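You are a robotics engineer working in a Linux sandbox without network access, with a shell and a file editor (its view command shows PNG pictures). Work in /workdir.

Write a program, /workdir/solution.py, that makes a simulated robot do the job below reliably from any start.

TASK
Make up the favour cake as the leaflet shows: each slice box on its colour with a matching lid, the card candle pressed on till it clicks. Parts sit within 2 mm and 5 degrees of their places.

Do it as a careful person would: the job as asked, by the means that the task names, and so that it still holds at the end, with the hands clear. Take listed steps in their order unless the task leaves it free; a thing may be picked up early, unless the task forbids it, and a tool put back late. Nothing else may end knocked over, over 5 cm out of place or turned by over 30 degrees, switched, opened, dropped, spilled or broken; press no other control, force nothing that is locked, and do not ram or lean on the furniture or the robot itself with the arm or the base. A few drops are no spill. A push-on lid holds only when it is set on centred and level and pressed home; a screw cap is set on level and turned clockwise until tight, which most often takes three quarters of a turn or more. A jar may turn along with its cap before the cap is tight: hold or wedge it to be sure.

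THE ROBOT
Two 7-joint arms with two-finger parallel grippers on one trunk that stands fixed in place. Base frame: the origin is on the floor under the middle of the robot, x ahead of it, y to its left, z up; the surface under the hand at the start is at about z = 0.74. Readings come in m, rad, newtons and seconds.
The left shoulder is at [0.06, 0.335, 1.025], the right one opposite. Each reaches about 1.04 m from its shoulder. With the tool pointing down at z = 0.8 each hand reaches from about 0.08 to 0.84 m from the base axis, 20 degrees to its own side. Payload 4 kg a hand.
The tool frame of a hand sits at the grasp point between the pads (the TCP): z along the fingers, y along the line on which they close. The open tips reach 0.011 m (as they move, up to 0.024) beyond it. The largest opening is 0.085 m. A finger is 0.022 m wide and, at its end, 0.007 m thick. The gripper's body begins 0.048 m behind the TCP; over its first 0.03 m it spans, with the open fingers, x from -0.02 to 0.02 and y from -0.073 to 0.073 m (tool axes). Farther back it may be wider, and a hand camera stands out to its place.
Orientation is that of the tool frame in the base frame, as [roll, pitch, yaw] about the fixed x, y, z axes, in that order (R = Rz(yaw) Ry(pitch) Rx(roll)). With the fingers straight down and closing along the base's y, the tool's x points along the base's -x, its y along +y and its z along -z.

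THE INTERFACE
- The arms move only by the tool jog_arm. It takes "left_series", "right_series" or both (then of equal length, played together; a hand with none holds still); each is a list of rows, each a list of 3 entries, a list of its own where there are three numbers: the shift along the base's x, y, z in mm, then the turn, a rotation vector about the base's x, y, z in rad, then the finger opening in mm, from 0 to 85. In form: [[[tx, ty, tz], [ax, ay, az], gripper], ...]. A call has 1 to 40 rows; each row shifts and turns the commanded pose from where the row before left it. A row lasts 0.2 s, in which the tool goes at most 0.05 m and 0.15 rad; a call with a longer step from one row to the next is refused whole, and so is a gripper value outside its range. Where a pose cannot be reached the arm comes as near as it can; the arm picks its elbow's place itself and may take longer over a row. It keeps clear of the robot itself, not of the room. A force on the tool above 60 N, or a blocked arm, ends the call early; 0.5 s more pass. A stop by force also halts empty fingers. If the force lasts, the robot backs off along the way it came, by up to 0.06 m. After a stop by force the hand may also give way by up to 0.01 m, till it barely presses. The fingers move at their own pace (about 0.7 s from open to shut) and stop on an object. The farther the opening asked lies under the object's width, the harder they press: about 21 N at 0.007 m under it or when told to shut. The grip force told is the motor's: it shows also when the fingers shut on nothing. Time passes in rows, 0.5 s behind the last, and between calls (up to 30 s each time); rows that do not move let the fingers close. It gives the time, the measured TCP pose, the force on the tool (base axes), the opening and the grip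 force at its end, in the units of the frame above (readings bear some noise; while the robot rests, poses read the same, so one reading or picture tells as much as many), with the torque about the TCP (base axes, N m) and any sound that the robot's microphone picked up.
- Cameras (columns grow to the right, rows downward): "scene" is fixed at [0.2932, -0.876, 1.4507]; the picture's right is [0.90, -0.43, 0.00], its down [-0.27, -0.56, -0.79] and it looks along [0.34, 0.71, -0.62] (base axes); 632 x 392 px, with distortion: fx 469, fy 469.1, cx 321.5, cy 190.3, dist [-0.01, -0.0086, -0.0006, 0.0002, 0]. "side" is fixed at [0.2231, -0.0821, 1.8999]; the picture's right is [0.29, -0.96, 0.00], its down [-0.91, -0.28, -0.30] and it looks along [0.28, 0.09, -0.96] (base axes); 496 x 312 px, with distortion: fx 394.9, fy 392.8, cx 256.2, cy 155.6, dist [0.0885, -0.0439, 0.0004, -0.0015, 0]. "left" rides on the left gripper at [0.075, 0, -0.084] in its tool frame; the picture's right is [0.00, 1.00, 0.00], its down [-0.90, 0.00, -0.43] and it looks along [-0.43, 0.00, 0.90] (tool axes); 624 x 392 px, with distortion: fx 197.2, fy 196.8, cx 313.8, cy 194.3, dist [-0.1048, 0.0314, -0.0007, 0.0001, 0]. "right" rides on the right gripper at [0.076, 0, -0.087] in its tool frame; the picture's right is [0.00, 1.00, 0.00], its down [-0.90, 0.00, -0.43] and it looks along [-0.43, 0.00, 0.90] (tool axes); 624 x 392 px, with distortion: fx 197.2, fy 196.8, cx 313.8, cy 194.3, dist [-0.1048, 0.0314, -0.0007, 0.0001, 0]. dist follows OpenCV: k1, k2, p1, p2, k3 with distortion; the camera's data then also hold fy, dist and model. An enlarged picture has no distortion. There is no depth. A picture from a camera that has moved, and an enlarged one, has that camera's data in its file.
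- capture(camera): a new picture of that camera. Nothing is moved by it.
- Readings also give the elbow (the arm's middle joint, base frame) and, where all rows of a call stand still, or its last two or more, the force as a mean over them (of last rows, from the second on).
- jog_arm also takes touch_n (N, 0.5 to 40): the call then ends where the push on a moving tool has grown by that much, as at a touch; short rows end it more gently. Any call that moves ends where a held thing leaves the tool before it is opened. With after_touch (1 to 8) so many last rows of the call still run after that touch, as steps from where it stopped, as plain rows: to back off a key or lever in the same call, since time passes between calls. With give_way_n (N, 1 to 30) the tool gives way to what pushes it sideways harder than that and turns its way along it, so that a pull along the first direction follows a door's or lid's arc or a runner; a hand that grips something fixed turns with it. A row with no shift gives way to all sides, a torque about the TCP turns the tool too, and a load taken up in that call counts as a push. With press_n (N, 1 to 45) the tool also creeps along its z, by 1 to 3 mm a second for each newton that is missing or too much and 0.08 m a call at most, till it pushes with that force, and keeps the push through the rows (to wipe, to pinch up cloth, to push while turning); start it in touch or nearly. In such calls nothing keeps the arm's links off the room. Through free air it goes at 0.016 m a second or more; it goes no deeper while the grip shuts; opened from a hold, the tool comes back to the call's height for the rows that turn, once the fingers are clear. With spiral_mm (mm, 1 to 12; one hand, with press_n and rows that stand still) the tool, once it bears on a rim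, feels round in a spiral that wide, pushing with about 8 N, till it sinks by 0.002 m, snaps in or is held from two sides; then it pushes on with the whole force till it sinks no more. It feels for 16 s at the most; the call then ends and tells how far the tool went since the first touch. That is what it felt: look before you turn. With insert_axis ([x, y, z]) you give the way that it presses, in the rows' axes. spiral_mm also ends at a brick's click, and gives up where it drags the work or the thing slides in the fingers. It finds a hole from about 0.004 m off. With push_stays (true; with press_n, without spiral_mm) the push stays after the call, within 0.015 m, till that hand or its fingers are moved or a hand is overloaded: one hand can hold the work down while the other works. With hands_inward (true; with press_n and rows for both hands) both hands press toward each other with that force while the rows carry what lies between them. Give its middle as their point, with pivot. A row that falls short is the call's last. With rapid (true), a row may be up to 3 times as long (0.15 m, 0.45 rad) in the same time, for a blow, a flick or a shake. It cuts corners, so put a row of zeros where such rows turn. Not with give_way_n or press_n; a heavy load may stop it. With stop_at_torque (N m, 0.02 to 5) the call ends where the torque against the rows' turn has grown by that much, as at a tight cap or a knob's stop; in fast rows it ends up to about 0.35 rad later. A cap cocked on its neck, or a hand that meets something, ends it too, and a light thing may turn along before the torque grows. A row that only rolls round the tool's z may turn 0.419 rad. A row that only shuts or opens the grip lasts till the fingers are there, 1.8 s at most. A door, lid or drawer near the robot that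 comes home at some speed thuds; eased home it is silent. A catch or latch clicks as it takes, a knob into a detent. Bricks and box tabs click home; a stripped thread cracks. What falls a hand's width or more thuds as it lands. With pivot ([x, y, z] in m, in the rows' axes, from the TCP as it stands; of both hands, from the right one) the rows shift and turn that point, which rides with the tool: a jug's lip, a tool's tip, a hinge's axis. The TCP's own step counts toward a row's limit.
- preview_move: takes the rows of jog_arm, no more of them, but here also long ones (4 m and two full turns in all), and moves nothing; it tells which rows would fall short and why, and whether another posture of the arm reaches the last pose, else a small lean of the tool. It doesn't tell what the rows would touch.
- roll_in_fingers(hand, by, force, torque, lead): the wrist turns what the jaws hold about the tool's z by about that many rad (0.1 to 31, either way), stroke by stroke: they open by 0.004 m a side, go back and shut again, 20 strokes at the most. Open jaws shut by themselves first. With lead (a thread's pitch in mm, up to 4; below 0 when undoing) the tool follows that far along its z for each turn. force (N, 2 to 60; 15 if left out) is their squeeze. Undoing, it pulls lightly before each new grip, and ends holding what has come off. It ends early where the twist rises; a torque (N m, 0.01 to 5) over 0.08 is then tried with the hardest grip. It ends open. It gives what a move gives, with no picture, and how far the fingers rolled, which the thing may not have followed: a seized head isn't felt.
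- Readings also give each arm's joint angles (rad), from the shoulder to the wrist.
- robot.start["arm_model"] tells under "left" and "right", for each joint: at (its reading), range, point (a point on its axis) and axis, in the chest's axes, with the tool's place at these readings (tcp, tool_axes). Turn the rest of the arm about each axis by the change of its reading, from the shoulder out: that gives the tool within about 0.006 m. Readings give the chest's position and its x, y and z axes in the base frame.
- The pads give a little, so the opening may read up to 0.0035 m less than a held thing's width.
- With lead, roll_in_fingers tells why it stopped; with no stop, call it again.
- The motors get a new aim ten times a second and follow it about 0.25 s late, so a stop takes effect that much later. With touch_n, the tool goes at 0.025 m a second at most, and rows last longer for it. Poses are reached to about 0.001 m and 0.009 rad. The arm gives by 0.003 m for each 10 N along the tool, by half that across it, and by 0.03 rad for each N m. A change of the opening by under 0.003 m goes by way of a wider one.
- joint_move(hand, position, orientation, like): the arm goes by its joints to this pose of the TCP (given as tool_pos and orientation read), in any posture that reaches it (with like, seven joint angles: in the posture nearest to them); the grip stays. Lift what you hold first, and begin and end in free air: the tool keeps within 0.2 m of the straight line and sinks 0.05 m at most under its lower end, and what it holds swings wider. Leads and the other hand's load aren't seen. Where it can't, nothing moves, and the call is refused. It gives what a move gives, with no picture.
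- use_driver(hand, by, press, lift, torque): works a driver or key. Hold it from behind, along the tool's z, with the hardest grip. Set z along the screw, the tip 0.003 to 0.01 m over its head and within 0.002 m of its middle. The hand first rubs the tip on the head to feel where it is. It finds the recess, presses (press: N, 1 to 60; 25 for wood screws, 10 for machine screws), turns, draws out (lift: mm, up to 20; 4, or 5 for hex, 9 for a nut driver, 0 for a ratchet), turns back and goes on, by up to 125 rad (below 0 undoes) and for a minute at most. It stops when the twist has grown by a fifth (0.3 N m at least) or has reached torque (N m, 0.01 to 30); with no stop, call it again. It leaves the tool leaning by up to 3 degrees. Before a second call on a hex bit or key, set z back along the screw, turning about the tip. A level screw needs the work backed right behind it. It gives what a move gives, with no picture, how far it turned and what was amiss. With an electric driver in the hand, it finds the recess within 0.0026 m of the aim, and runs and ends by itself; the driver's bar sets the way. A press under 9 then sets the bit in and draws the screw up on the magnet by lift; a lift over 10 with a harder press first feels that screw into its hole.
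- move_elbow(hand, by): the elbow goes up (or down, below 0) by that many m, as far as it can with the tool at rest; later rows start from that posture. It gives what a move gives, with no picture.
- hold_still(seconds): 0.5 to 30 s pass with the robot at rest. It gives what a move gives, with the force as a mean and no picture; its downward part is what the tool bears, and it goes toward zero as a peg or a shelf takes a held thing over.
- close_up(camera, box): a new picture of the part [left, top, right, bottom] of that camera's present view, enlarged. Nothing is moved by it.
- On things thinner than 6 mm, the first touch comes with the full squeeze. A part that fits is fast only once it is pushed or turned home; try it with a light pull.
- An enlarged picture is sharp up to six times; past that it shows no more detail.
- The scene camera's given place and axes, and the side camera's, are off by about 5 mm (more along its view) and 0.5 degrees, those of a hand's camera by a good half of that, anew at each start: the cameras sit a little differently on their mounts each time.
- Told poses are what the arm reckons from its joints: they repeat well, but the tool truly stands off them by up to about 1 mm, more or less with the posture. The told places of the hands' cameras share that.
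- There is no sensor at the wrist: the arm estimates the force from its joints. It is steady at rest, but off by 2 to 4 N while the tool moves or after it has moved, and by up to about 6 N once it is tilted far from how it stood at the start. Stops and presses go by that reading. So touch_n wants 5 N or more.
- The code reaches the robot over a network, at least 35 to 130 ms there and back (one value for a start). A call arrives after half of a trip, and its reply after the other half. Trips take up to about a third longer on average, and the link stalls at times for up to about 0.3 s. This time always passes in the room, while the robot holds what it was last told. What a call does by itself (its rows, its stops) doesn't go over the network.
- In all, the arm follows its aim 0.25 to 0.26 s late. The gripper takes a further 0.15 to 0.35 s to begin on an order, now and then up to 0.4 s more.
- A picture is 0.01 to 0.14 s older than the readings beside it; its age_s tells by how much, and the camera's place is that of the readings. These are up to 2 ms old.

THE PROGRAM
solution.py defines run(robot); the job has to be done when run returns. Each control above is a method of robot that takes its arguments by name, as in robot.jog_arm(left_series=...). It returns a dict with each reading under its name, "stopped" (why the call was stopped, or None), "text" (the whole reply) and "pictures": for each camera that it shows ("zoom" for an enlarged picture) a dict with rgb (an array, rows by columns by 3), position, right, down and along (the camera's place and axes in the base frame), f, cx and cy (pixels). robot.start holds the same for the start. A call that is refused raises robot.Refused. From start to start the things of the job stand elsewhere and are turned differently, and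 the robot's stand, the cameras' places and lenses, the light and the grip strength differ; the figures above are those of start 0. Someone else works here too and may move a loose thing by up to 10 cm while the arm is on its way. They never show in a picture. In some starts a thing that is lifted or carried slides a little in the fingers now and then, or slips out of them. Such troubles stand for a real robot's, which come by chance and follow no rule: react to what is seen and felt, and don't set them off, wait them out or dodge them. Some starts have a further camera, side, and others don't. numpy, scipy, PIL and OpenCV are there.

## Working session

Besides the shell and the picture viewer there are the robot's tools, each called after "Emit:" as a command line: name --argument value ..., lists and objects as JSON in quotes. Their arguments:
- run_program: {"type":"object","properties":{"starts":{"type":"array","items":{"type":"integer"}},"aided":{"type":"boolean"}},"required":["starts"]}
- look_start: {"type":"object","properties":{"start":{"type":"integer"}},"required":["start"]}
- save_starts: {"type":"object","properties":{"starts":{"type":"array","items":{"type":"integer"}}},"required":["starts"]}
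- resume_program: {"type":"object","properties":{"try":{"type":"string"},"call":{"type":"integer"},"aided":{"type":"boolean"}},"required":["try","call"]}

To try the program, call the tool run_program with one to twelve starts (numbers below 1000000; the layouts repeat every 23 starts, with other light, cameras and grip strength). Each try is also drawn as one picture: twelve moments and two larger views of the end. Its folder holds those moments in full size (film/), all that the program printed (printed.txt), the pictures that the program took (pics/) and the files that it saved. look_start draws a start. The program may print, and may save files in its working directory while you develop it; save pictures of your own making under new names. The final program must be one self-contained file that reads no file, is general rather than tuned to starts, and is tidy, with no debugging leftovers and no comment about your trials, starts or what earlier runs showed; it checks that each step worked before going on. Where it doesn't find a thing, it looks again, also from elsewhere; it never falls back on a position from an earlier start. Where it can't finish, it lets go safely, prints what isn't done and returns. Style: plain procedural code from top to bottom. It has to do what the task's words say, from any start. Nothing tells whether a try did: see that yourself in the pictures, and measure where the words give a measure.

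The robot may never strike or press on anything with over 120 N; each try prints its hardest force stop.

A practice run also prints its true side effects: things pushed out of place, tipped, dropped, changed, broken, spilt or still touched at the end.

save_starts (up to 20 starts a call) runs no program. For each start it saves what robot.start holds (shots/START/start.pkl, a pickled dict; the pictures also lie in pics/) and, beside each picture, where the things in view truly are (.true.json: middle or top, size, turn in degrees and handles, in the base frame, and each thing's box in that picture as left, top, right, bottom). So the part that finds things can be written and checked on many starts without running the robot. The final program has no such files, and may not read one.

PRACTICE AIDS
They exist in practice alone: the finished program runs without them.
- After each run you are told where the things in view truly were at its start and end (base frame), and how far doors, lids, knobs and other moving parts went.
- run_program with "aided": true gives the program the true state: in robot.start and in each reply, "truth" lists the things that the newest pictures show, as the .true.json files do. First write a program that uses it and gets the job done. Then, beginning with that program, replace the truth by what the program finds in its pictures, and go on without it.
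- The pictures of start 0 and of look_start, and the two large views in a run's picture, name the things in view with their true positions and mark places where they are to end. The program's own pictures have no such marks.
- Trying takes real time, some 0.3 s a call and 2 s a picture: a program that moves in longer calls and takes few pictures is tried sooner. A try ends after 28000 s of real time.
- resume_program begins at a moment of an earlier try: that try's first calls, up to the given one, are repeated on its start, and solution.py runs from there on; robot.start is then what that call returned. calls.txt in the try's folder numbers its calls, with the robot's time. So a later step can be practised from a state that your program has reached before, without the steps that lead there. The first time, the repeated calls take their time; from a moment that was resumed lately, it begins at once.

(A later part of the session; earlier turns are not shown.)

```bash
cd /workdir && cat dev/p2.py
```

```text
# ---------------------------------------------------------------- pictures

def camera_pose(picture):
    return frame_from_axes(np.array(picture["position"]) * 1000, picture["down"], picture["along"])


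def lens_matrix(picture):
    return np.array([(picture["f"], 0, picture["cx"]),
                     (0, picture.get("fy", picture["f"]), picture["cy"]), (0, 0, 1)])


def make_view(picture, pose, grey):
    """A picture without distortion or colour cast, with the pose of its camera."""
    lens, rgb = lens_matrix(picture), np.ascontiguousarray(picture["rgb"], np.uint8)
    if picture.get("dist") is not None:
        rgb = cv2.undistort(rgb, lens, np.array(picture["dist"], float))
    rgb = rgb.astype(np.float32)
    smooth = cv2.GaussianBlur(np.sqrt(rgb + 8), (0, 0), 0.8)
    slopes = [cv2.Scharr(smooth, cv2.CV_32F, dx, 1 - dx, scale=1 / 32) for dx in (1, 0)]
    return {"rgb": rgb / np.float32(grey), "slopes": slopes, "lens": lens,
            "pose": pose, "fingers": []}


def project(view, points):
    seen = moved(inv(view["pose"]), points) @ view["lens"].T
    return seen[..., :2] / np.maximum(seen[..., 2:], 1e-3)


def onto_plane(view, pixels, z):
    """Where the rays through these pixels come down to the height z."""
    pixels = np.asarray(pixels, float)
    rays = np.concatenate([pixels, np.ones_like(pixels[..., :1])], -1)
    rays = rays @ (view["pose"][:3, :3] @ inv(view["lens"])).T
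    eye = view["pose"][:3, 3]
    return eye + rays * (z - eye[2]) / np.minimum(rays[..., 2:], -1e-3)


def in_picture(view, pixels, border=3):
    size = np.array(view["rgb"].shape[1::-1])
    return ((pixels >= border) & (pixels <= size - 1 - border)).all(-1)


def sample(image, pixels):
    """Interpolated values of an image at an array of pixels."""
    flat = pixels.reshape(-1, 2).astype(np.float32)
    grid = np.pad(flat, ((0, -len(flat) % 1024), (0, 0))).reshape(-1, 1024, 2)
    values = cv2.remap(image.astype(np.float32), grid, None, cv2.INTER_LINEAR)
    values = values.reshape((-1,) + image.shape[2:])[:len(flat)]
    return values.reshape(pixels.shape[:-1] + image.shape[2:])


def placed(solids, pose, margin):
    """Face planes in the base frame of solids at this pose, grown by the margin."""
    return [body["planes"] @ inv(pose) - (0, 0, 0, margin) for body in solids]


def bodies(things, margin):
    return [planes for thing in things
            for planes in placed(SHAPES[thing["kind"]]["solids"], thing["pose"], margin)]


def hidden(view, points, blockers):
    """Which points lie behind the fingers or behind any of the blockers."""
    covered = np.zeros(len(points), bool)
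    for planes in blockers + view["fingers"]:
        here = points @ planes[:, :3].T + planes[:, 3]
        eye = planes @ view["pose"][:, 3]
        crossing = here / (here - eye + 1e-9)
        enter = np.where(here > 0, np.where(eye > 0, 2, crossing), 0).max(1)
        leave = np.where((here <= 0) & (eye > 0), crossing, 1).min(1)
        covered |= enter < leave
    return covered


def colour_masks(view):
    blurred = cv2.GaussianBlur(view["rgb"], (0, 0), 0.7)
    hue, saturation, value = cv2.split(cv2.cvtColor(blurred, cv2.COLOR_RGB2HSV))
    vivid = (saturation > 0.2) & (saturation * value > 12)
    return {name: vivid & (abs((hue - middle + 180) % 360 - 180) < width)
            for name, (middle, width) in HUES.items()}


def table_grey(view):
    """The colour cast of a camera, from the grey table under it."""
    x, y = np.mgrid[380:800:6, -350:350:6]
    points = at_height(np.column_stack([x.ravel(), y.ravel()]), TABLE)
    pixels = project(view, points)
    colours = sample(view["rgb"], pixels[in_picture(view, pixels) & ~hidden(view, points, [])]) + 1
    return np.median(colours / colours.mean(1, keepdims=True), axis=0)


# ---------------------------------------------------------------- fitting shapes to edges

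def visible_edges(view, things, others):
    """Points and directions, in the base frame, of the edges that the camera can see."""
    points, directions = [], []
    for thing in things:
        edges, column = SHAPES[thing["kind"]]["edges"], SHAPES[thing["kind"]]["column"]
        if column:
            x, radius, low, high = column
            eye = moved(inv(thing["pose"]), view["pose"][:3, 3]) - (x, 0, 0)
            flank = np.arccos(min(1.0, radius / norm(eye[:2])))
            sides = [(x + radius * np.cos(angle), radius * np.sin(angle), z, 0, 0, 1)
                     for angle in np.arctan2(eye[1], eye[0]) + np.array([-flank, flank])
                     for z in np.arange(low, high, 2.0)]
            edges = np.vstack([edges, sides])
        points.append(moved(thing["pose"], edges[:, :3]))
        directions.append(edges[:, 3:] @ thing["pose"][:3, :3].T)
    points, directions = np.vstack(points), np.vstack(directions)
    end_on = abs((unit(points - view["pose"][:3, 3]) * directions).sum(1)) > 0.95
    covered = hidden(view, points, bodies(things, -0.05) + bodies(others, 1.0))
    seen = np.flatnonzero(in_picture(view, project(view, points)) & ~end_on & ~covered)
    seen = seen[::len(seen) // 700 + 1]
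    return points[seen], directions[seen]


def nearby_edges(view, pixels, normals, reach):
    """Offsets and weights of the picture's strongest edges along each normal."""
    along = normals[:, ::-1] * (1, -1)
    offsets = np.arange(-reach, reach + 1)
    grid = (pixels[:, None, None] + offsets[:, None, None] * normals[:, None, None]
            + np.arange(-3, 4, 1.5)[:, None] * along[:, None, None])
    slopes = np.stack([sample(image, grid).mean(2) for image in view["slopes"]], -1)
    across = norm(np.einsum("nkcd,nd->nkc", slopes, normals), axis=2)
    askew = norm(np.einsum("nkcd,nd->nkc", slopes, along), axis=2)[:, 1:-1]
    grain = max(np.median(norm(view["slopes"][0][::4, ::4], axis=2)), 0.015)
    before, peak, after = across[:, :-2], across[:, 1:-1], across[:, 2:]
    is_edge = (peak > before) & (peak >= after) & (askew < 0.5 * peak) & (peak > 1.5 * grain)
    weights = is_edge * peak ** 2 / (peak ** 2 + (2.5 * grain) ** 2)
    places = offsets[1:-1] + 0.5 * (after - before) / np.maximum(2 * peak - before - after, 1e-6)
    best = np.argsort(-weights, axis=1)[:, :3 + reach // 10]
    return np.take_along_axis(places * is_edge, best, 1), np.take_along_axis(weights, best, 1)


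def climb(steps, jacobian, places, weights, prior, spread, widths):
    """Improve many pose steps at once, each toward the edges nearest to it; give the best."""
    products = (jacobian[:, :, None] * jacobian[:, None, :]).reshape(len(jacobian), 36)
    rows = np.arange(len(jacobian))
    for width in widths:
        misses = (steps @ jacobian.T)[:, :, None] - places
        support = weights / (1 + (misses / width) ** 2) ** 2
        nearest, support = places[rows, support.argmax(2)], support.max(2)
        trust = support / (2 * width) ** 2
        normal = (trust @ products).reshape(-1, 6, 6) + np.diag(spread ** -2.0)
        pull = (trust * nearest) @ jacobian + prior / spread ** 2
        steps = np.linalg.solve(normal, pull[:, :, None])[:, :, 0]
    merit = support.mean(1) - 0.003 * (((steps - prior) / spread) ** 2).sum(1)
    return steps[merit.argmax()]


def fit(view, things, others, spread, axes=None):
    """Fit things, as one rigid body, to the picture.

    spread is the expected error of their pose: three shifts and three turns in these axes.
    Returns the motion to where they are seen, and the share of their edges found there.
    """
    spread = np.array(spread, float)
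    axes = frame(things[0]["pose"][:3, 3]) if axes is None else axes
    random = np.random.default_rng(0)
    total = np.zeros(6)
    for scale, count in ((1.0, 240), (0.25, 60), (0.0, 1)):
        motion = motion_in(axes, total)
        trial = [dict(thing, pose=motion @ thing["pose"]) for thing in things]
        points, directions = visible_edges(view, trial, others)
        if len(points) < 30:
            return np.eye(4), 0.0
        pixels = project(view, points)
        normals = unit(project(view, points + 0.1 * directions) - pixels)[:, ::-1] * (1, -1)
        nudged = [project(view, moved(motion_in(axes, total + step) @ inv(motion), points))
                  for step in 1e-4 * np.eye(6)]
        jacobian = ((np.array(nudged) - pixels) * normals).sum(2).T / 1e-4
        swing = scale * np.median(norm(jacobian * spread, axis=1))
        places, weights = nearby_edges(view, pixels, normals, int(min(3 * swing, 90)) + 5)
        steps = random.normal(size=(count, 6)) * spread * scale * np.linspace(0, 1.6, count)[:, None]
        widths = np.r_[np.geomspace(max(swing / 2, 1.5), 1.5, 7), 1.5, 1.5]
        step = climb(steps, jacobian, places, weights, -total, spread, widths)
        total += step
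    found = weights * (abs((jacobian @ step)[:, None] - places) < 1.3)
    return motion_in(axes, total), found.max(1).mean()


# ---------------------------------------------------------------- finding things

def guess_board(view):
    """The middle of the board, from its golden rim, and its turn, from the coloured patches."""
    x, y = np.mgrid[200:1000:2, -500:500:2]
    pixels = project(view, np.stack([x, y, np.full(x.shape, TABLE + 6)], -1))
    maps = {name: sample(mask, pixels) for name, mask in colour_masks(view).items()}
    patches = maps["pink"] + maps["teal"]
    radius = 2 * np.hypot(*np.mgrid[-62:63, -62:63])
    rim, beyond, inside = [np.float32((radius > a) & (radius < b))
                           for a, b in ((88, 103), (107, 122), (25, 70))]
    merit = cv2.filter2D(maps["yellow"], -1, rim / rim.sum() - beyond / beyond.sum())
    merit += np.minimum(cv2.filter2D(patches, -1, inside / inside.sum()), 0.25)
    best = np.unravel_index(merit.argmax(), merit.shape)
    spokes = (x - x[best]) + 1j * (y - y[best])
    rosette = patches * (abs(spokes) > 30) * (abs(spokes) < 68) * np.exp(6j * np.angle(spokes))
    return on_table(x[best], y[best], np.angle(rosette.sum()) / 6) if merit[best] > 0.5 else None


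def patch_colours(view, board):
    """The colour of each of the board's six pockets."""
    masks = colour_masks(view)
    spots = at_height(np.vstack([wedge(inset) for inset in (9, 12, 15, 18)]) + (45.5, 0), 6)
    pockets = [project(view, moved(board @ frame(turn=UP * k * SIXTH), spots)) for k in range(6)]
    return [max(masks, key=lambda name: sample(masks[name], pixels).sum()) for pixels in pockets]


def find_leaflet(views):
    """The pose of the leaflet's foot: a pale sloping sheet against a darker room."""
    width, height = np.linspace(-200, 200, 21), np.linspace(20, 280, 12)
    outline = np.vstack([np.column_stack([0 * width, width])]
                        + [np.column_stack([height, 0 * height + y]) for y in (-210, 210)])
    inward = np.repeat([(1, 0), (0, 1), (0, -1)], [21, 12, 12], axis=0)
    sheet = np.array([unit((135.0, 0, 265.0)), (0, 1, 0)])
    best = np.array([860.0, 0.0, 0.0])
    for span, grid, band in (((170, 300, 0.3), (35, 41, 11), 12), ((12, 18, 0.06), (9, 9, 9), 5)):
        axes = [middle + np.linspace(-s, s, n) for middle, s, n in zip(best, span, grid)]
        shifts = np.stack(np.meshgrid(axes[0], axes[1], [0], indexing="ij"), -1).reshape(-1, 3)
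        probes = np.stack([outline + band * inward, outline - band * inward]) @ sheet
        merit = np.zeros((len(shifts), len(axes[2])))
        for view in views:
            paper = cv2.morphologyEx(view["rgb"].min(2), cv2.MORPH_CLOSE, np.ones((3, 3)))
            paleness = np.log(np.maximum(paper, 0.8 * np.median(paper) + 1))
            for k, yaw in enumerate(axes[2]):
                pixels = project(view, moved(on_table(0, 0, yaw), probes) + shifts[:, None, None])
                pale = sample(paleness, pixels)
                contrast = np.clip(pale[:, 0] - pale[:, 1], -0.4, 0.4) / 0.4
                merit[:, k] += (contrast * in_picture(view, pixels).all(1)).mean(1) / len(views)
        place, k = np.unravel_index(merit.argmax(), merit.shape)
        best = np.r_[shifts[place, :2], axes[2][k]]
    return on_table(*best) if merit.max() > 0.3 else None


def strange_blobs(view, known):
    """Coloured blobs of about a part's size that no known thing accounts for."""
    blockers = [planes for thing in known for planes in placed(
        [SHAPES[thing["kind"]]["hull"]], thing["pose"], 10 if thing["kind"] == "leaflet" else 4)]
    blobs = []
    for colour, mask in colour_masks(view).items():
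        behind = hidden(view, onto_plane(view, np.column_stack([columns, rows]), TABLE), blockers)
        mask[rows[behind], columns[behind]] = False
        mask = cv2.morphologyEx(np.uint8(mask), cv2.MORPH_CLOSE, np.ones((5, 5), np.uint8))
        for contour in cv2.findContours(mask, cv2.RETR_EXTERNAL, cv2.CHAIN_APPROX_SIMPLE)[0]:
            outline = cv2.convexHull(contour)[:, 0].astype(float)
            flat = np.float32(onto_plane(view, outline, TABLE + 20)[:, :2])
            (x, y), sides, _ = cv2.minAreaRect(flat)
            if 14 < min(sides) and 25 < max(sides) < 190 and 200 < x < 1060 and abs(y) < 680:
                blobs.append({"colour": colour, "outline": outline,
                              "middle": np.array([x, y, TABLE + 20])})
    return blobs


def resting_poses(kind):
    """The ways in which a part can lie on the table, its middle over the origin."""
    hull = SHAPES[kind]["hull"]
    middle = np.array({"box": (5, 0, 22), "lid": (7, 0, 8), "candle": (0, 0, 42)}[kind])
    poses = []
    for plane in hull["planes"]:
        foot = middle - plane[:3] * (plane[:3] @ middle + plane[3])
        if (hull["planes"] @ np.r_[foot, 1]).max() < 0.01:
            pose = frame(turn=Rotation.align_vectors([-UP], [plane[:3]])[0].as_rotvec())
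            poses.append(pose @ frame(-foot))
    return poses


def guess_from_outline(view, blob, kind, rest):
    """Misfit and pose of the turn of a resting part whose outline is most like the blob's."""
    compass = polygon(1, 48)
    extent = (blob["outline"] @ compass.T).max(0)
    poses = np.array([on_table(*blob["middle"][:2], yaw) @ rest
                      for yaw in np.arange(0, 2 * np.pi, 0.07)])
    corners = SHAPES[kind]["hull"]["corners"]
    for _ in range(4):
        points = corners @ poses[:, :3, :3].transpose(0, 2, 1) + poses[:, None, :3, 3]
        misfit = extent - (project(view, points) @ compass.T).max(1)
        middles = points.mean(1)
        wanted = project(view, middles) + misfit @ compass / 24
        poses[:, :3, 3] += onto_plane(view, wanted, middles[0, 2]) - middles
    misfit = abs(misfit).mean(1) / (extent + np.roll(extent, 24)).mean()
    return misfit.min(), poses[misfit.argmin()]


def guess_standing_candle(view, near):
    """Where five red bands stand over one another, at the height of the peg block."""
    red = colour_masks(view)["pink"]
    x, y = np.mgrid[-110:110:1.5, -110:110:1.5]
    feet = at_height(np.column_stack([x.ravel(), y.ravel()]) + near[:2], TABLE + 8)
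    front = unit((view["pose"][:3, 3] - feet) * (1, 1, 0))
    heights = np.r_[CANDLE_BANDS + 2.5, CANDLE_BANDS - 3.5, 77]
    merit = 0
    for angle in (-0.7, 0, 0.7):
        surface = feet + 11 * moved(frame(turn=UP * angle), front)
        redness = sample(red, project(view, surface[:, None] + heights[:, None] * UP))
        merit = merit + (redness[:, :5].mean(1) - redness[:, 5:].mean(1)) / 3
    return frame(feet[merit.argmax()]) if merit.max() > 0.5 else None


def thirds(part):
    """A slice is nearly a regular triangle: the part with each of its corners for the tip."""
    turns = [0] if part["kind"] == "candle" else [0, 2 * SIXTH, -2 * SIXTH]
    return [dict(part, pose=part["pose"] @ motion_in(frame((5.8, 0, 0)), np.r_[0, 0, 0, UP * turn]))
            for turn in turns]


def likeliest(view, guesses, known, spread):
    """Of these guesses at a part, the one that explains most edges once fitted, or None."""
    best, most = None, 0.0
    for part in guesses:
        motion, share = fit(view, [part], known, spread)
        part = dict(part, pose=motion @ part["pose"])
        cell = 3 * view["lens"][0, 0] / norm((part["pose"] - view["pose"])[:3, 3])
        cells = np.unique(project(view, visible_edges(view, [part], known)[0]) // cell, axis=0)
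        evidence = (share - 0.5) * len(cells)
        if share > 0.6 and evidence > most:
            best, most = part, evidence
    return best


def recognise(view, blob, known):
    """The part that a blob shows, or None."""
    ranked = sorted(((*guess_from_outline(view, blob, kind, rest), kind)
                     for kind in ("box", "lid") for rest in resting_poses(kind)),
                    key=lambda guess: guess[0])
    guesses = [guess for misfit, pose, kind in ranked[:5] if misfit < min(0.06, 2 * ranked[0][0] + 0.005)
               for guess in thirds({"kind": kind, "colour": blob["colour"], "pose": pose})]
    part = likeliest(view, guesses, known, (2, 2, 1.5, 0.01, 0.01, 0.05))
    if part:
        points = moved(part["pose"], SHAPES[part["kind"]]["skin"])
        if (in_picture(view, project(view, points)) & ~hidden(view, points, [])).mean() > 0.85:
            return part
    return None
```

```bash
cd /workdir && cat dev/p3.py
```

```text
# ---------------------------------------------------------------- reach and clearance

def tool_pose(reading, hand):
    turn = Rotation.from_euler("xyz", reading[hand + "_orientation"]).as_rotvec()
    return frame(np.array(reading[hand + "_tool_pos"]) * 1000, turn)


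def arm_line(hand, poses):
    """Length and direction of the line from shoulder to wrist, and the way up from it."""
    line = poses[..., :3, 3] - WRIST_TO_TCP * poses[..., :3, 2] - SHOULDER[hand]
    way = unit(line)
    return norm(line, axis=-1), way, unit(UP - way * way[..., 2:])


def strain(hand, poses):
    """How near to its limits the arm is at these poses, elbow up; over 100 is out of reach."""
    length, way, upward = arm_line(hand, poses)
    bend = np.arccos(np.clip((length ** 2 + FOREARM ** 2 - UPPER_ARM ** 2)
                             / (2 * length * FOREARM), -1, 1))[..., None]
    forearm = np.einsum("...i,...ij->...j", way * np.cos(bend) - upward * np.sin(bend),
                        poses[..., :3, :3])
    pitch = np.arccos(np.clip(forearm[..., 2], -1, 1))
    roll = abs(np.arctan2(forearm[..., 1], forearm[..., 0]))
    excess = np.maximum([(length - 690) / 33, (360 - length) / 80, (roll - 1.9) / 0.7,
                         (pitch - 1.55) / 0.35, (0.55 - pitch) / 0.3], 0)
    return (excess ** 2).sum(0) + 100 * (excess.max(0) > 1)


def hand_skin(opening):
    return np.vstack([skin(finger_solids(opening)), HAND_BODY])


def clearance(points, things):
    """The least room between the points and the table or the things."""
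    room = points[:, 2].min() - TABLE
    for thing in things:
        form = SHAPES[thing["kind"]]
        local, corners = moved(inv(thing["pose"]), points), form["hull"]["corners"]
        local = local[((local > corners.min(0) - 40) & (local < corners.max(0) + 40)).all(1)]
        doubt = {"leaflet": 12, "candle": 3}.get(thing["kind"], 0)
        for body in form["solids"] if len(local) else []:
            planes = body["planes"]
            room = min(room, (local @ planes[:, :3].T + planes[:, 3]).max(1).min() - doubt)
    return room


def besides(world, *excluded):
    return [thing for thing in world["things"] if not any(thing is other for other in excluded)]


# ---------------------------------------------------------------- moving

def stance_of(hand, pose):
    """A pose as wrist x and y, TCP height, lean and roll: a line between two stays in reach."""
    wrist = pose[:3, 3] - WRIST_TO_TCP * pose[:3, 2]
    outward = (wrist - SHOULDER[hand]) * (1, 1, 0)
    roll = np.arctan2(outward @ pose[:3, 1], outward @ pose[:3, 0])
    return np.r_[wrist[:2], pose[2, 3], pose[:2, 2], roll]


def pose_of(hand, stance):
    z = np.r_[stance[3:5], -np.sqrt(1 - stance[3:5] @ stance[3:5])]
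    across = unit(np.cross(z, np.r_[stance[:2] - SHOULDER[hand][:2], 0]))
    y = np.cos(stance[5]) * across + np.sin(stance[5]) * np.cross(across, z)
    return frame_from_axes(np.r_[stance[:2] + WRIST_TO_TCP * z[:2], stance[2]], y, z)


def stance_now(world, hand):
    stance = stance_of(hand, world["tool"][hand])
    last_joint = -SIDE[hand] * world["reading"][hand + "_joint angles"][6]
    stance[5] += 2 * np.pi * round((last_joint - stance[5]) / (2 * np.pi))
    return stance


def sweep(hand, start, end, pace):
    """Poses, one for each row, that ease from one stance to another."""
    coarse = [pose_of(hand, stance) for stance in np.linspace(start, end, 9)]
    steps = np.array([step_between(a, b) for a, b in zip(coarse, coarse[1:])])
    rows = 8 * max(norm(steps[:, :3], axis=1).max() / pace, norm(steps[:, 3:], axis=1).max() / 0.135)
    shares = np.cumsum(np.r_[0.5, np.ones(int(rows)), 0.5, 0.15])
    return [pose_of(hand, start + (end - start) * t) for t in shares / shares[-1] if rows > 0.02]


def note(world, reading):
    world["reading"] = reading
    world["tool"] = {hand: tool_pose(reading, hand) for hand in SIDE}
    return reading


def play(world, hand, poses, **options):
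    """Run through poses, one a row. Returns whether nothing stopped the hand on its way.

    Rows count from the commanded pose, which is followed here and drawn toward the measured one.
    """
    previous = [world["commanded"][hand]] + poses[:-1]
    steps = [step_between(a, b) for a, b in zip(previous, poses)]
    rows = [[step[:3].tolist(), step[3:].tolist(), world["opening"][hand]] for step in steps]
    for first in range(0, len(rows), 40):
        series = {hand + "_series": rows[first:first + 40]}
        reading = note(world, world["robot"].jog_arm(**series, **options))
        if reading["stopped"] or hand + " hand out of reach" in reading["text"]:
            world["commanded"][hand] = world["tool"][hand]
            return False
    world["commanded"][hand] = partway(poses[-1], world["tool"][hand], 0.3)
    return True


def straight(world, hand, goal, pace=25.0, **options):
    start = world["commanded"][hand]
    step = step_between(start, goal)
    rows = int(max(norm(step[:3]) / pace, norm(step[3:]) / 0.1)) + 1
    poses = [partway(start, goal, (i + 1) / rows) for i in range(rows)]
    arrived = play(world, hand, poses + [goal], **options)
    if not arrived and "on the row's line" in world["reading"]["text"]:
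        gone = step_between(start, world["tool"][hand])[:3]
        world["commanded"][hand] = partway(start, goal, gone @ step[:3] / max(step[:3] @ step[:3], 1))
    return arrived


def set_opening(world, hand, opening):
    world["opening"][hand] = opening
    play(world, hand, [world["commanded"][hand]])


def width_of(world, hand):
    return world["reading"][hand + "_width"] * 1000


def lift_elbow(world, hand):
    """Bring a sagging elbow back up, to the posture that reach is planned for."""
    _, way, upward = arm_line(hand, world["tool"][hand])
    elbow = np.array(world["reading"][hand + "_elbow"]) * 1000 - SHOULDER[hand]
    elbow -= way * (way @ elbow)
    rise = norm(elbow) * upward[2] - elbow[2]
    if unit(elbow) @ upward < np.cos(0.45) and rise > 5:
        note(world, world["robot"].move_elbow(hand=hand, by=float(np.clip(rise, 10, 250)) / 1000))


def plan_route(world, hand, goal, points):
    """Up, across and down to the goal, clear of everything known and of anything box-high."""
    start, end = stance_now(world, hand), stance_of(hand, goal)
    things = besides(world, world["held"])
    pace = 30.0 if world["held"] else 45.0

    def room(poses):
        return min([clearance(moved(pose, points), things) for pose in poses], default=np.inf)

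    least = min(8.0, room([world["tool"][hand], goal]) - 1)
    for height in min(start[2], end[2]) + np.r_[0:120:15, 120:300:30]:
        first, last = [np.r_[s[:2], max(s[2], height), s[3:]] for s in (start, end)]
        drawn_in = [np.r_[min(s[0], 480.0), s[1:3], 0, 0, s[5]] for s in (first, last)]
        for stops in [[first, last]] + [[first, *drawn_in, last]] * int(height > TABLE + 200):
            across = [pose for a, b in zip(stops, stops[1:]) for pose in sweep(hand, a, b, pace)]
            low = min([moved(pose, points)[:, 2].min() for pose in across], default=np.inf)
            up, down = sweep(hand, start, first, pace), sweep(hand, last, end, pace)
            if low > TABLE + 54 and room(across) > 12 and room(up + down) > least:
                return up + across + down + [goal]
    raise RuntimeError("no free way for the %s hand" % hand)


def carried_skin(world, hand):
    """Points all over the hand and what it holds, in the tool frame."""
    points = hand_skin(max(width_of(world, hand), world["opening"][hand]))
    if world["held"]:
        points = np.vstack([points, moved(world["in_hand"], SHAPES[world["held"]["kind"]]["skin"])])
    return points


def travel(world, hand, goal, opening=None):
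    """Take the hand, with what it holds, through free air to the goal."""
    if world["active"] not in (None, hand):
        park(world, world["active"])
    world["active"] = hand
    if opening is not None:
        world["opening"][hand] = opening
    points = carried_skin(world, hand)
    for _ in range(4):
        arrived = play(world, hand, plan_route(world, hand, goal, points))
        check_held(world, hand)
        lift_elbow(world, hand)
        if arrived:
            return
    raise RuntimeError("the %s hand did not get where it was sent" % hand)


def park(world, hand):
    roll = np.clip(stance_now(world, hand)[5], -1.5, 1.5)
    travel(world, hand, pose_of(hand, np.array([380, 560 * SIDE[hand], TABLE + 300, 0, 0, roll])))
    world["active"] = None


def check_held(world, hand):
    """Keep track of the held part, and notice when it has left the fingers."""
    part = world["held"]
    if part:
        part["pose"] = world["tool"][hand] @ world["in_hand"]
        if width_of(world, hand) < 0.4 * HELD_WIDTH[part["kind"]]:
            forget(world, part)
            raise RuntimeError("the %s slipped out of the fingers" % name_of(part))


def forget(world, part):
    world.update(things=besides(world, part), held=None, last_seen=part["pose"][:3, 3])


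def name_of(part):
    return "candle" if part["kind"] == "candle" else "%s %s" % (part["colour"], part["kind"])


# ---------------------------------------------------------------- looking

def look(world, hand, points=None):
    """A view from the hand's camera, enlarged round these points if there are any."""
    camera = world["cameras"][hand]
    pose = world["tool"][hand] @ camera["mount"] @ camera["error"]
    if points is None:
        picture = world["robot"].capture(camera=hand)["pictures"][hand]
    else:
        seen = moved(inv(pose), points)
        slopes = np.clip(seen / np.maximum(seen[:, 2:], 1.0), -1.7, 1.7)
        pixels = cv2.projectPoints(slopes, np.zeros(3), np.zeros(3), camera["lens"], camera["dist"])[0]
        low = np.clip(pixels.min((0, 1)), 0, camera["size"] - 40)
        high = np.clip(pixels.max((0, 1)), low + 40, camera["size"])
        box = [int(value) for value in (*low, *high)]
        picture = world["robot"].close_up(camera=hand, box=box)["pictures"]["zoom"]
    view = make_view(picture, pose, camera["grey"])
    view["fingers"] = placed(finger_solids(width_of(world, hand)), world["tool"][hand], 1.0)
    return view


def around(middle, radius):
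    """Points that frame what lies on the table within this radius."""
    ring = polygon(radius, 12) + middle[:2]
    return np.vstack([at_height(ring, TABLE), at_height(ring, TABLE + 30)])


def corners_of(things, margin=0.0):
    corners = np.vstack([moved(thing["pose"], SHAPES[thing["kind"]]["hull"]["corners"])
                         for thing in things])
    return np.vstack([corners + margin * way for way in np.vstack([np.eye(3), -np.eye(3)])])


def go_to_see(world, hand, point, distance, roll=None, sight=(-0.3, 0.0, 1.0)):
    """Bring the empty hand to where its camera has the point along this line of sight."""
    outward = unit((point - SHOULDER[hand])[:2])
    roll = stance_now(world, hand)[5] if roll is None else roll
    target = world["cameras"][hand]["mount"][:3, 3] + distance * unit(sight)
    options = []
    for lean in np.arange(0, 0.55, 0.06):
        for turn in np.arange(-2.4, 2.5, 0.3):
            pose = pose_of(hand, np.r_[point, lean * outward, turn])
            pose[:3, 3] += point - moved(pose, target)
            options.append((strain(hand, pose) + 3 * lean + abs(turn - roll), pose))
    points = hand_skin(85)
    for cost, pose in sorted(options, key=lambda option: option[0]):
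        if cost < 100 and clearance(moved(pose, points), world["things"]) > 20:
            return travel(world, hand, pose, 85)
    raise RuntimeError("the %s hand has no view of %s" % (hand, point.round()))


def overview(world, hand, x, y, roll):
    """A wide view from high up; y and roll count toward the hand's own side."""
    place = np.array([x, y * SIDE[hand]])
    outward, leans = unit(place - SHOULDER[hand][:2]), np.arange(0, 0.4, 0.03)
    poses = np.array([pose_of(hand, np.r_[place - 400 * lean * outward, TABLE + 290, lean * outward,
                                          roll * SIDE[hand]]) for lean in leans])
    travel(world, hand, poses[np.argmin(strain(hand, poses) + 3 * leans)], 85)
    return look(world, hand)


def cake(world):
    return [world["board"]] + [thing for thing in world["things"] if thing.get("seat")]


def refit(world, view, things, spread, least=0.5, axes=None):
    """Move things to where this view shows them. Returns whether it does show them."""
    motion, share = fit(view, things, besides(world, *things), spread, axes)
    if share > least:
        for thing in things:
            thing["pose"] = motion @ thing["pose"]
    return share > least


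def find_board(world, hand):
    """Find the board, and the leaflet that the hands must keep clear of."""
    views = []
    for x, y, roll in ((580, 130, -1.6), (600, -100, 1.6), (500, 0, 0.0), (640, 220, -1.6)):
        view = overview(world, hand, x, y, roll)
        views.append(view)
        board = {"kind": "board", "pose": guess_board(view)}
        if world["board"] is None and board["pose"] is not None:
            close = look(world, hand, corners_of([board], 15))
            if refit(world, close, [board], (5, 5, 7, 0.01, 0.01, 0.06), 0.6):
                colours = patch_colours(close, board["pose"])
                if sorted(colours) == sorted(2 * list(HUES)):
                    world.update(board=board, colours=colours, things=[board])
        leaflet = find_leaflet(views) if world["board"] and len(views) > 1 else None
        if leaflet is not None:
            return world["things"].append({"kind": "leaflet", "pose": leaflet})
    if world["board"] is None:
        raise RuntimeError("the cake board was not found")


def calibrate(world, hand):
    """Measure how the camera really sits on the hand, from views of the board all round."""
    board, camera = world["board"], world["cameras"][hand]
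    sightings = []
    way = np.copysign(1, stance_now(world, hand)[5])
    for roll, aside, distance in ((2.3, 0.3, 290), (0.8, -0.3, 270), (-0.8, 0.3, 270), (-2.3, -0.3, 290)):
        go_to_see(world, hand, board["pose"][:3, 3], distance, way * roll, (-0.3, aside, 1))
        view = look(world, hand, corners_of([board], 5))
        if not refit(world, view, [board], (5, 5, 7, 0.012, 0.012, 0.03), 0.6):
            raise RuntimeError("the board is not where it was")
        sightings.append((world["tool"][hand] @ camera["mount"], inv(view["pose"]) @ board["pose"]))

    def misfit(values):
        error, level = frame(values[:3], values[3:6]), on_table(*values[6:])
        steps = [step_between(level, told @ error @ seen) for told, seen in sightings]
        return np.r_[np.ravel(steps / np.repeat([0.4, 0.002], 3)),
                     values[:6] / (3, 3, 7, 0.006, 0.006, 0.006)]

    start = np.r_[np.zeros(6), board["pose"][:2, 3], yaw_of(board["pose"])]
    result = least_squares(misfit, start, x_scale="jac")
    if abs(result.fun).max() > 6:
        raise RuntimeError("the views of the board do not agree")
    camera["error"] = frame(result.x[:3], result.x[3:6])
    board["pose"] = on_table(*result.x[6:])


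def count(world, kind, colour=None):
    return sum(thing["kind"] == kind and colour in (None, thing.get("colour"))
               for thing in world["things"])


def scan(world, hand, view):
    """Enlarge each unexplained blob of a wide view, and record the parts that they show."""
    tried = []
    for _ in range(14):
        blobs = [blob for blob in strange_blobs(view, world["things"])
                 if norm((blob["middle"] - view["pose"][:3, 3])[:2]) < 470
                 and all(norm(blob["middle"] - middle) > 25 for middle in tried)
                 and (count(world, "box", blob["colour"]) + count(world, "lid", blob["colour"]) < 4
                      or not count(world, "candle"))]
        if not blobs:
            return
        middle = min((blob["middle"] for blob in blobs), key=lambda p: norm(p - view["pose"][:3, 3]))
        tried.append(middle)
        close = look(world, hand, np.vstack([around(middle, 65), middle + 70 * UP]))
        candle = {"kind": "candle", "colour": None}
        candle["pose"] = None if count(world, "candle") else guess_standing_candle(close, middle)
        if candle["pose"] is not None and refit(world, close, [candle], (2, 2, 1, 0.01, 0.01, 0.01), 0.6):
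            block = {"kind": "block", "pose": raised(candle["pose"], -8)}
            world["things"] += [candle, block]
        for blob in strange_blobs(close, world["things"]):
            if norm(blob["middle"] - middle) < 45:
                part = recognise(close, blob, world["things"])
                world["things"] += [part] if part else []
```

```bash
cd /workdir && cat dev/p4.py
```

```text
# ---------------------------------------------------------------- planning a transfer

def grasp_pose(tip, closing, way, lean):
    """A tool pose that leans from straight down toward a way, with its fingertips at tip."""
    z = np.sin(lean) * way - np.cos(lean) * UP
    return frame_from_axes(tip - TCP_TO_TIP * z, closing, z)


def grasps_of(kind):
    """Tool poses in a part's frame, with their costs.

    A box is pinched by one wall, a lid is taken by its knob, the candle near its top.
    """
    poses, costs = [], []
    if kind == "box":
        outline = at_height(wedge(HELD_WIDTH["box"] / 2), 0)
        holds = [((outline[i] + outline[i + 1]) / 2, sign * unit(outline[i + 1] - outline[i]),
                  0.0 if i == 1 else 0.6) for i in range(3) for sign in (-1, 1)]
    else:
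        middle = np.array([KNOB_X if kind == "lid" else 0.0, 0, 0])
        holds = [(middle, way, 0.0) for way in at_height(polygon(1, 24), 0)]
    for middle, way, cost in holds:
        for lean in np.radians(np.arange(-52, 53, 4)):
            rise = 11 * abs(np.sin(lean))
            if kind == "box":
                depth = 25 - 7 * abs(lean)
                tip = middle + way * depth * np.tan(lean) / 2 + UP * (45 - depth + rise)
            elif kind == "lid":
                shift = np.sign(lean) * 11 * (np.cos(lean) - 1 + abs(lean))
                tip = middle + way * shift + UP * (PLATE + 2.5 + rise)
            else:
                tip = middle + 16 * (way * np.sin(lean) - UP * np.cos(lean)) + UP * 69
            poses.append(grasp_pose(tip, np.cross(UP, way), way, lean))
            costs.append(cost + 1.5 * abs(lean) + 3 * lean ** 2)
    return np.array(poses), np.array(costs)


def grasp_room(world, part, pose, grasp):
    """The room for the open hand at this grasp of a part that is at this pose."""
    points = moved(pose @ grasp, OPEN_HANDS[part["kind"]])
    return clearance(points, besides(world, part))


def best_grasp(world, part, source, targets):
    """The cheapest (cost, hand, grasp, target) that takes the part from source to a target."""
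    grasps, costs = GRASPS[part["kind"]]
    options = []
    for hand in SIDE:
        taking = costs + strain(hand, source @ grasps) + 100 * ((source @ grasps)[:, 2, 2] > -0.5)
        for target in targets:
            total = taking + strain(hand, target @ grasps) + 0.4 * (hand != world["active"])
            options += [(total[i], hand, grasps[i], target) for i in np.flatnonzero(total < 100)]
    best = (np.inf, None, None, None)
    for cost, hand, grasp, target in sorted(options, key=lambda option: option[0])[:400]:
        if cost >= best[0]:
            break
        room = min(grasp_room(world, part, pose, grasp) for pose in (source, target))
        cost += max(0.0, 8 - room) / 5
        if room > 2 and cost < best[0]:
            best = (cost, hand, grasp, target)
    return best


def seated_at(world, seat):
    return next((thing for thing in world["things"] if thing.get("seat") == seat), None)


def seat_poses(world, seat):
    """The poses in which a part sits at this seat, given as (kind, pocket)."""
    kind, pocket = seat
    board = world["board"]["pose"]
    if kind == "candle":
        return [board @ frame(16 * UP, UP * k * np.pi / 12) for k in range(24)]
    if kind == "lid":
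        return [seated_at(world, ("box", pocket))["pose"] @ frame(UP * (45 - PLUG))]
    return [board @ frame(turn=UP * pocket * SIXTH) @ frame((45.5, 0, 6))]


def free_spots(world, part):
    """A few places on the bare table, among the things, where a part can be set down."""
    things = [thing for thing in besides(world, part) if thing["kind"] != "leaflet"]
    used = ConvexHull(world["used"]).equations
    spots = np.mgrid[400:720:20, -460:461:20].reshape(2, -1).T
    spots = spots[(spots @ used[:, :2].T + used[:, 2]).max(1) < 0]
    room = np.min([norm(spots - thing["pose"][:2, 3], axis=1)
                   - {"board": 105, "candle": 70}.get(thing["kind"], 45) for thing in things], axis=0)
    cost = norm(spots - part["pose"][:2, 3], axis=1) / 3 + abs(spots[:, 0] - 520)
    cost += 10 * np.maximum(0, 75 - room)
    chosen = []
    for spot in spots[cost.argsort()][:np.count_nonzero(room > 50)]:
        if all(norm(spot - other) > 120 for other in chosen):
            chosen.append(spot)
    return chosen[:5]


def plan_transfer(world, part, seat):
    """(cost, hand, grasp, stop): stop is a place on the table for a change of grip, or None."""
    seats = seat_poses(world, seat)
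    best = best_grasp(world, part, part["pose"], seats)[:3] + (None,)
    if best[0] > REGRIP_COST + 1 and part["kind"] != "candle":
        for spot in free_spots(world, part):
            for yaw in np.arange(12) * np.pi / 6:
                stop = on_table(*spot, yaw)
                cost, hand, grasp, _ = best_grasp(world, part, part["pose"], [stop])
                cost += REGRIP_COST + norm(spot - part["pose"][:2, 3]) / 500
                if cost < best[0]:
                    cost += best_grasp(world, part, stop, seats)[0]
                if cost < best[0]:
                    best = (cost, hand, grasp, stop)
    return best


GRASPS = {kind: grasps_of(kind) for kind in HELD_WIDTH}
OPEN_HANDS = {kind: hand_skin(width + 18) for kind, width in HELD_WIDTH.items()}
REGRIP_COST = 4.0


# ---------------------------------------------------------------- handling a part

def backed_off(pose, distance):
    return pose @ frame((0, 0, -distance))


def pick_up(world, part, hand, grasp):
    kind = part["kind"]
    above = backed_off(part["pose"] @ grasp, 50 / max(0.65, -(part["pose"] @ grasp)[2, 2]))
    travel(world, hand, above, HELD_WIDTH[kind] + 18)
    view = look(world, hand, corners_of([part], 12))
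    seen = likeliest(view, thirds(part), besides(world, part), (3, 3, 1.5, 0.01, 0.01, 0.05))
    if not seen:
        forget(world, part)
        raise RuntimeError("the %s is no longer where it was" % name_of(part))
    turn = norm(step_between(part["pose"], seen["pose"])[3:])
    part["pose"] = seen["pose"]
    if turn > 0.5:
        raise RuntimeError("the %s points another way than it seemed to" % name_of(part))
    goal = part["pose"] @ grasp
    straight(world, hand, backed_off(goal, norm(above[:3, 3] - goal[:3, 3]) - 5))
    if not straight(world, hand, goal, 5.0, touch_n=8):
        straight(world, hand, above)
        forget(world, part)
        raise RuntimeError("the fingers met something on their way to the %s" % name_of(part))
    set_opening(world, hand, 0)
    world.update(held=part, in_hand=inv(grasp))
    check_held(world, hand)
    straight(world, hand, raised(world["tool"][hand], 20), 5.0)
    check_held(world, hand)


def measure_in_hand(world, hand, view):
    """See how the part sits in the fingers by now: it can slide and turn between the pads."""
    part, tool = world["held"], world["tool"][hand]
    check_held(world, hand)
    pads = frame_from_axes(moved(tool, 12 * UP), tool[:3, 1], part["pose"][:3, 2])
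    for slide, turn, least in ((2, 0.03, 0.72), (5, 0.12, 0.62), (9, 0.3, 0.55)):
        if refit(world, view, [part], (slide, 1, slide, turn / 5, turn, turn), least, pads):
            world["in_hand"] = inv(tool) @ part["pose"]
            return
    raise RuntimeError("the %s cannot be made out in the fingers" % name_of(part))


def measure_cake(world, view):
    for shift, turn, least in ((1.5, 0.012, 0.55), (6, 0.06, 0.45)):
        if refit(world, view, cake(world), (shift, shift, 1, 0.005, 0.005, turn), least):
            return
    raise RuntimeError("the board is not where it was")


def nearest_seat(world, part, seat):
    """The part's seat; for the round candle, turned as the candle is."""
    pose = seat_poses(world, seat)[0]
    if part["kind"] == "candle":
        pose = pose @ frame(turn=UP * yaw_of(inv(pose) @ part["pose"]))
    return pose


def look_at_seat(world, hand, seat):
    """A view of the held part and its seat, in which the cake is measured anew."""
    part = world["held"]
    check_held(world, hand)
    seated = dict(part, pose=nearest_seat(world, part, seat))
    middle = moved(world["board"]["pose"], at_height(hexagon(60), 20 if seat[0] == "box" else 50))
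    view = look(world, hand, np.vstack([corners_of([part, seated], 8), middle]))
    measure_cake(world, view)
    return view


def beside_cake(world, hand, above):
    """The tool pose nearest to this one from which no other part shows behind the held lid."""
    others = besides(world, world["held"])
    parts = bodies([thing for thing in others if thing["kind"] in HELD_WIDTH], 0)
    outline = at_height(np.linspace(wedge(-3), np.roll(wedge(-3), 1, 0), 5).reshape(-1, 2), PLATE)
    options = []
    for distance in range(30, 140, 15):
        for shift in at_height(polygon(distance, 12), 0):
            pose = frame(shift) @ above
            view = {"pose": pose @ world["cameras"][hand]["mount"], "lens": np.eye(3), "fingers": []}
            behind = onto_plane(view, project(view, moved(pose @ world["in_hand"], outline)), TABLE)
            options.append((distance + 15 * hidden(view, behind, parts).sum() + 10 * strain(hand, pose), pose))
    points = carried_skin(world, hand)
    free = (pose for _, pose in sorted(options, key=lambda option: option[0])
            if clearance(moved(pose, points), others) > 13)
    return next(free, above)


def let_go(world, hand):
    """Open the fingers a little and draw them back along their own length."""
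    set_opening(world, hand, min(85.0, width_of(world, hand) + 12))
    world["held"] = None
    tool = world["tool"][hand]
    straight(world, hand, backed_off(tool, 42 / max(0.65, -tool[2, 2])), 15.0)


def set_down(world, hand, stop):
    """Stand the held part on the table."""
    part = world["held"]
    travel(world, hand, raised(stop, 56) @ inv(world["in_hand"]))
    measure_in_hand(world, hand, look(world, hand, corners_of([part], 12)))
    straight(world, hand, raised(stop, 50) @ inv(world["in_hand"]))
    straight(world, hand, raised(stop, -1) @ inv(world["in_hand"]), 4.0, touch_n=7)
    check_held(world, hand)
    let_go(world, hand)


def insert(world, hand, seat, target):
    """Carry the held part to its seat and lower it in until it bears there."""
    part, kind = world["held"], seat[0]
    clear, lip, slack = {"box": (58, 14, 6), "lid": (24, PLUG, 4), "candle": (52, 12, 8)}[kind]
    goal = target @ inv(world["in_hand"])
    for nudge in at_height(np.vstack([np.zeros((2, 2)), polygon(0.9, 4)]), 0):
        above = raised(goal, clear)
        travel(world, hand, beside_cake(world, hand, above) if kind == "lid" else above)
        view = look_at_seat(world, hand, seat)
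        measure_in_hand(world, hand, view)
        if kind == "lid":
            refit(world, view, [seated_at(world, ("box", seat[1]))], (0.5, 0.5, 0.01, 1e-4, 1e-4, 0.01), 0.6)
        goal = nearest_seat(world, part, seat) @ inv(world["in_hand"])
        travel(world, hand, raised(goal, clear))
        if not straight(world, hand, raised(goal, lip + 5), 5.0, touch_n=8):
            check_held(world, hand)
            continue
        view = look_at_seat(world, hand, seat)
        if kind != "lid":
            measure_in_hand(world, hand, view)
        goal = frame(nudge) @ nearest_seat(world, part, seat) @ inv(world["in_hand"])
        straight(world, hand, raised(goal, lip + 2))
        straight(world, hand, raised(goal, -3), 1.5, touch_n=6)
        check_held(world, hand)
        if (world["tool"][hand] - goal)[2, 3] < slack:
            return goal
        straight(world, hand, raised(goal, lip + 5), 3.0)
    raise RuntimeError("the %s does not go in" % name_of(part))


def press_candle(world, hand, goal):
    """Press the held candle down on the peg. Returns whether it clicked."""
    for force in (10, 16, 24, 34):
        if "heard: snap" in world["reading"]["text"]:
            return True
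        straight(world, hand, raised(goal, -12), 1.0, touch_n=force)
    return "heard: snap" in world["reading"]["text"]


def check_seated(world, hand, part, seat):
    """Look at a part that has been let go; if it sits right, it becomes part of the cake."""
    part["pose"] = nearest_seat(world, part, seat)
    view = look(world, hand, corners_of([part, world["board"]]))
    measure_cake(world, view)
    if not any(refit(world, view, [part], np.repeat(spread, 3), 0.6) for spread in ((1, 0.02), (4, 0.12))):
        forget(world, part)
        raise RuntimeError("the %s is not where it was put" % name_of(part))
    seated = nearest_seat(world, part, seat)
    offset = inv(seated) @ part["pose"]
    miss = step_between(np.eye(4), offset)
    if norm(miss[:2]) > 1.9 or abs(miss[2]) > 1.9 or norm(miss[3:]) > 0.07:
        raise RuntimeError("the %s does not sit right" % name_of(part))
    part.update(seat=seat, pose=seated @ frame(miss[:3] * (1, 1, 0), UP * miss[5]))


# ---------------------------------------------------------------- the job

def loose(world, kind, colour):
    return [thing for thing in world["things"]
            if thing["kind"] == kind and thing["colour"] == colour and not thing.get("seat")]


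def search(world, found):
    """Look over the table, first near where something went missing, until found() holds."""
    stations = [(hand, x, y, roll) for hand in SIDE for x, y, roll in
                ((640, 200, 1.6), (520, 380, -1.6), (480, 60, 1.6), (700, 400, -1.6),
                 (660, 60, -1.6), (600, 480, 1.6), (480, 250, 0.0))]
    stations.sort(key=lambda s: norm(world["last_seen"][:2] - (s[1], (s[2] + 50 * s[3]) * SIDE[s[0]])))
    for hand, x, y, roll in stations:
        if found():
            return
        scan(world, hand, overview(world, hand, x, y, roll))


def survey(world):
    """Find everything on the table, and calibrate both hand cameras."""
    for hand in SIDE:
        park(world, hand)
    for hand in ("right", "left"):
        if world["board"] is None:
            find_board(world, hand)
        calibrate(world, hand)
        for x, y, roll in ((640, 200, 1.6), (560, 340, -1.6)):
            scan(world, hand, overview(world, hand, x, y, roll))
    world["last_seen"] = world["board"]["pose"][:3, 3]
    search(world, lambda: [count(world, kind) for kind in HELD_WIDTH] == [6, 6, 1])
    world["used"] = [thing["pose"][:2, 3] for thing in world["things"]]


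def fill(world, seat):
    """One attempt to bring the right part to a seat, or a step nearer to it."""
    kind, pocket = seat
    colour = None if kind == "candle" else world["colours"][pocket]
    search(world, lambda: loose(world, kind, colour))
    plans = [(plan_transfer(world, part, seat), part) for part in loose(world, kind, colour)]
    plans = [plan for plan in plans if plan[0][0] < np.inf]
    if not plans:
        raise RuntimeError("no %s is in sight and in reach" % name_of({"kind": kind, "colour": colour}))
    (_, hand, grasp, stop), part = min(plans, key=lambda plan: plan[0][0])
    target = best_grasp(world, part, part["pose"], seat_poses(world, seat))[3]
    pick_up(world, part, hand, grasp)
    if stop is not None:
        return set_down(world, hand, stop)
    goal = insert(world, hand, seat, target)
    if kind == "candle":
        if press_candle(world, hand, goal):
            part["seat"] = seat
    let_go(world, hand)
    check_seated(world, hand, part, seat)


def new_world(robot):
    world = {"robot": robot, "things": [], "board": None, "held": None, "active": None,
             "opening": {hand: 85 for hand in SIDE}, "cameras": {}}
    note(world, robot.start)
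    world["commanded"] = dict(world["tool"])
    for hand in SIDE:
        picture = robot.start["pictures"][hand]
        view = make_view(picture, camera_pose(picture), 1)
        view["fingers"] = placed(finger_solids(85), world["tool"][hand], 3.0)
        world["cameras"][hand] = {
            "mount": inv(world["tool"][hand]) @ view["pose"], "error": np.eye(4),
            "lens": view["lens"], "dist": np.array(picture["dist"], float),
            "size": np.array(view["rgb"].shape[1::-1]), "grey": table_grey(view)}
    return world


def run(robot):
    world = new_world(robot)
    survey(world)
    places = [seat_poses(world, ("box", pocket))[0][:3, 3] for pocket in range(6)]
    far = sorted(range(6), key=lambda pocket: -places[pocket][0])[:3]
    pockets = sorted(range(6), key=lambda k: (k not in far, -norm(places[k] - SHOULDER["left"])))
    seats = [(kind, pocket) for kind in ("box", "lid") for pocket in pockets] + [("candle", None)]
    for seat in seats:
        for _ in range(7):
            if seated_at(world, seat):
                break
            try:
                fill(world, seat)
            except RuntimeError as trouble:
                print(trouble)
                if world["held"] or "in sight" in str(trouble):
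                    return
        else:
            return
    park(world, world["active"])
```

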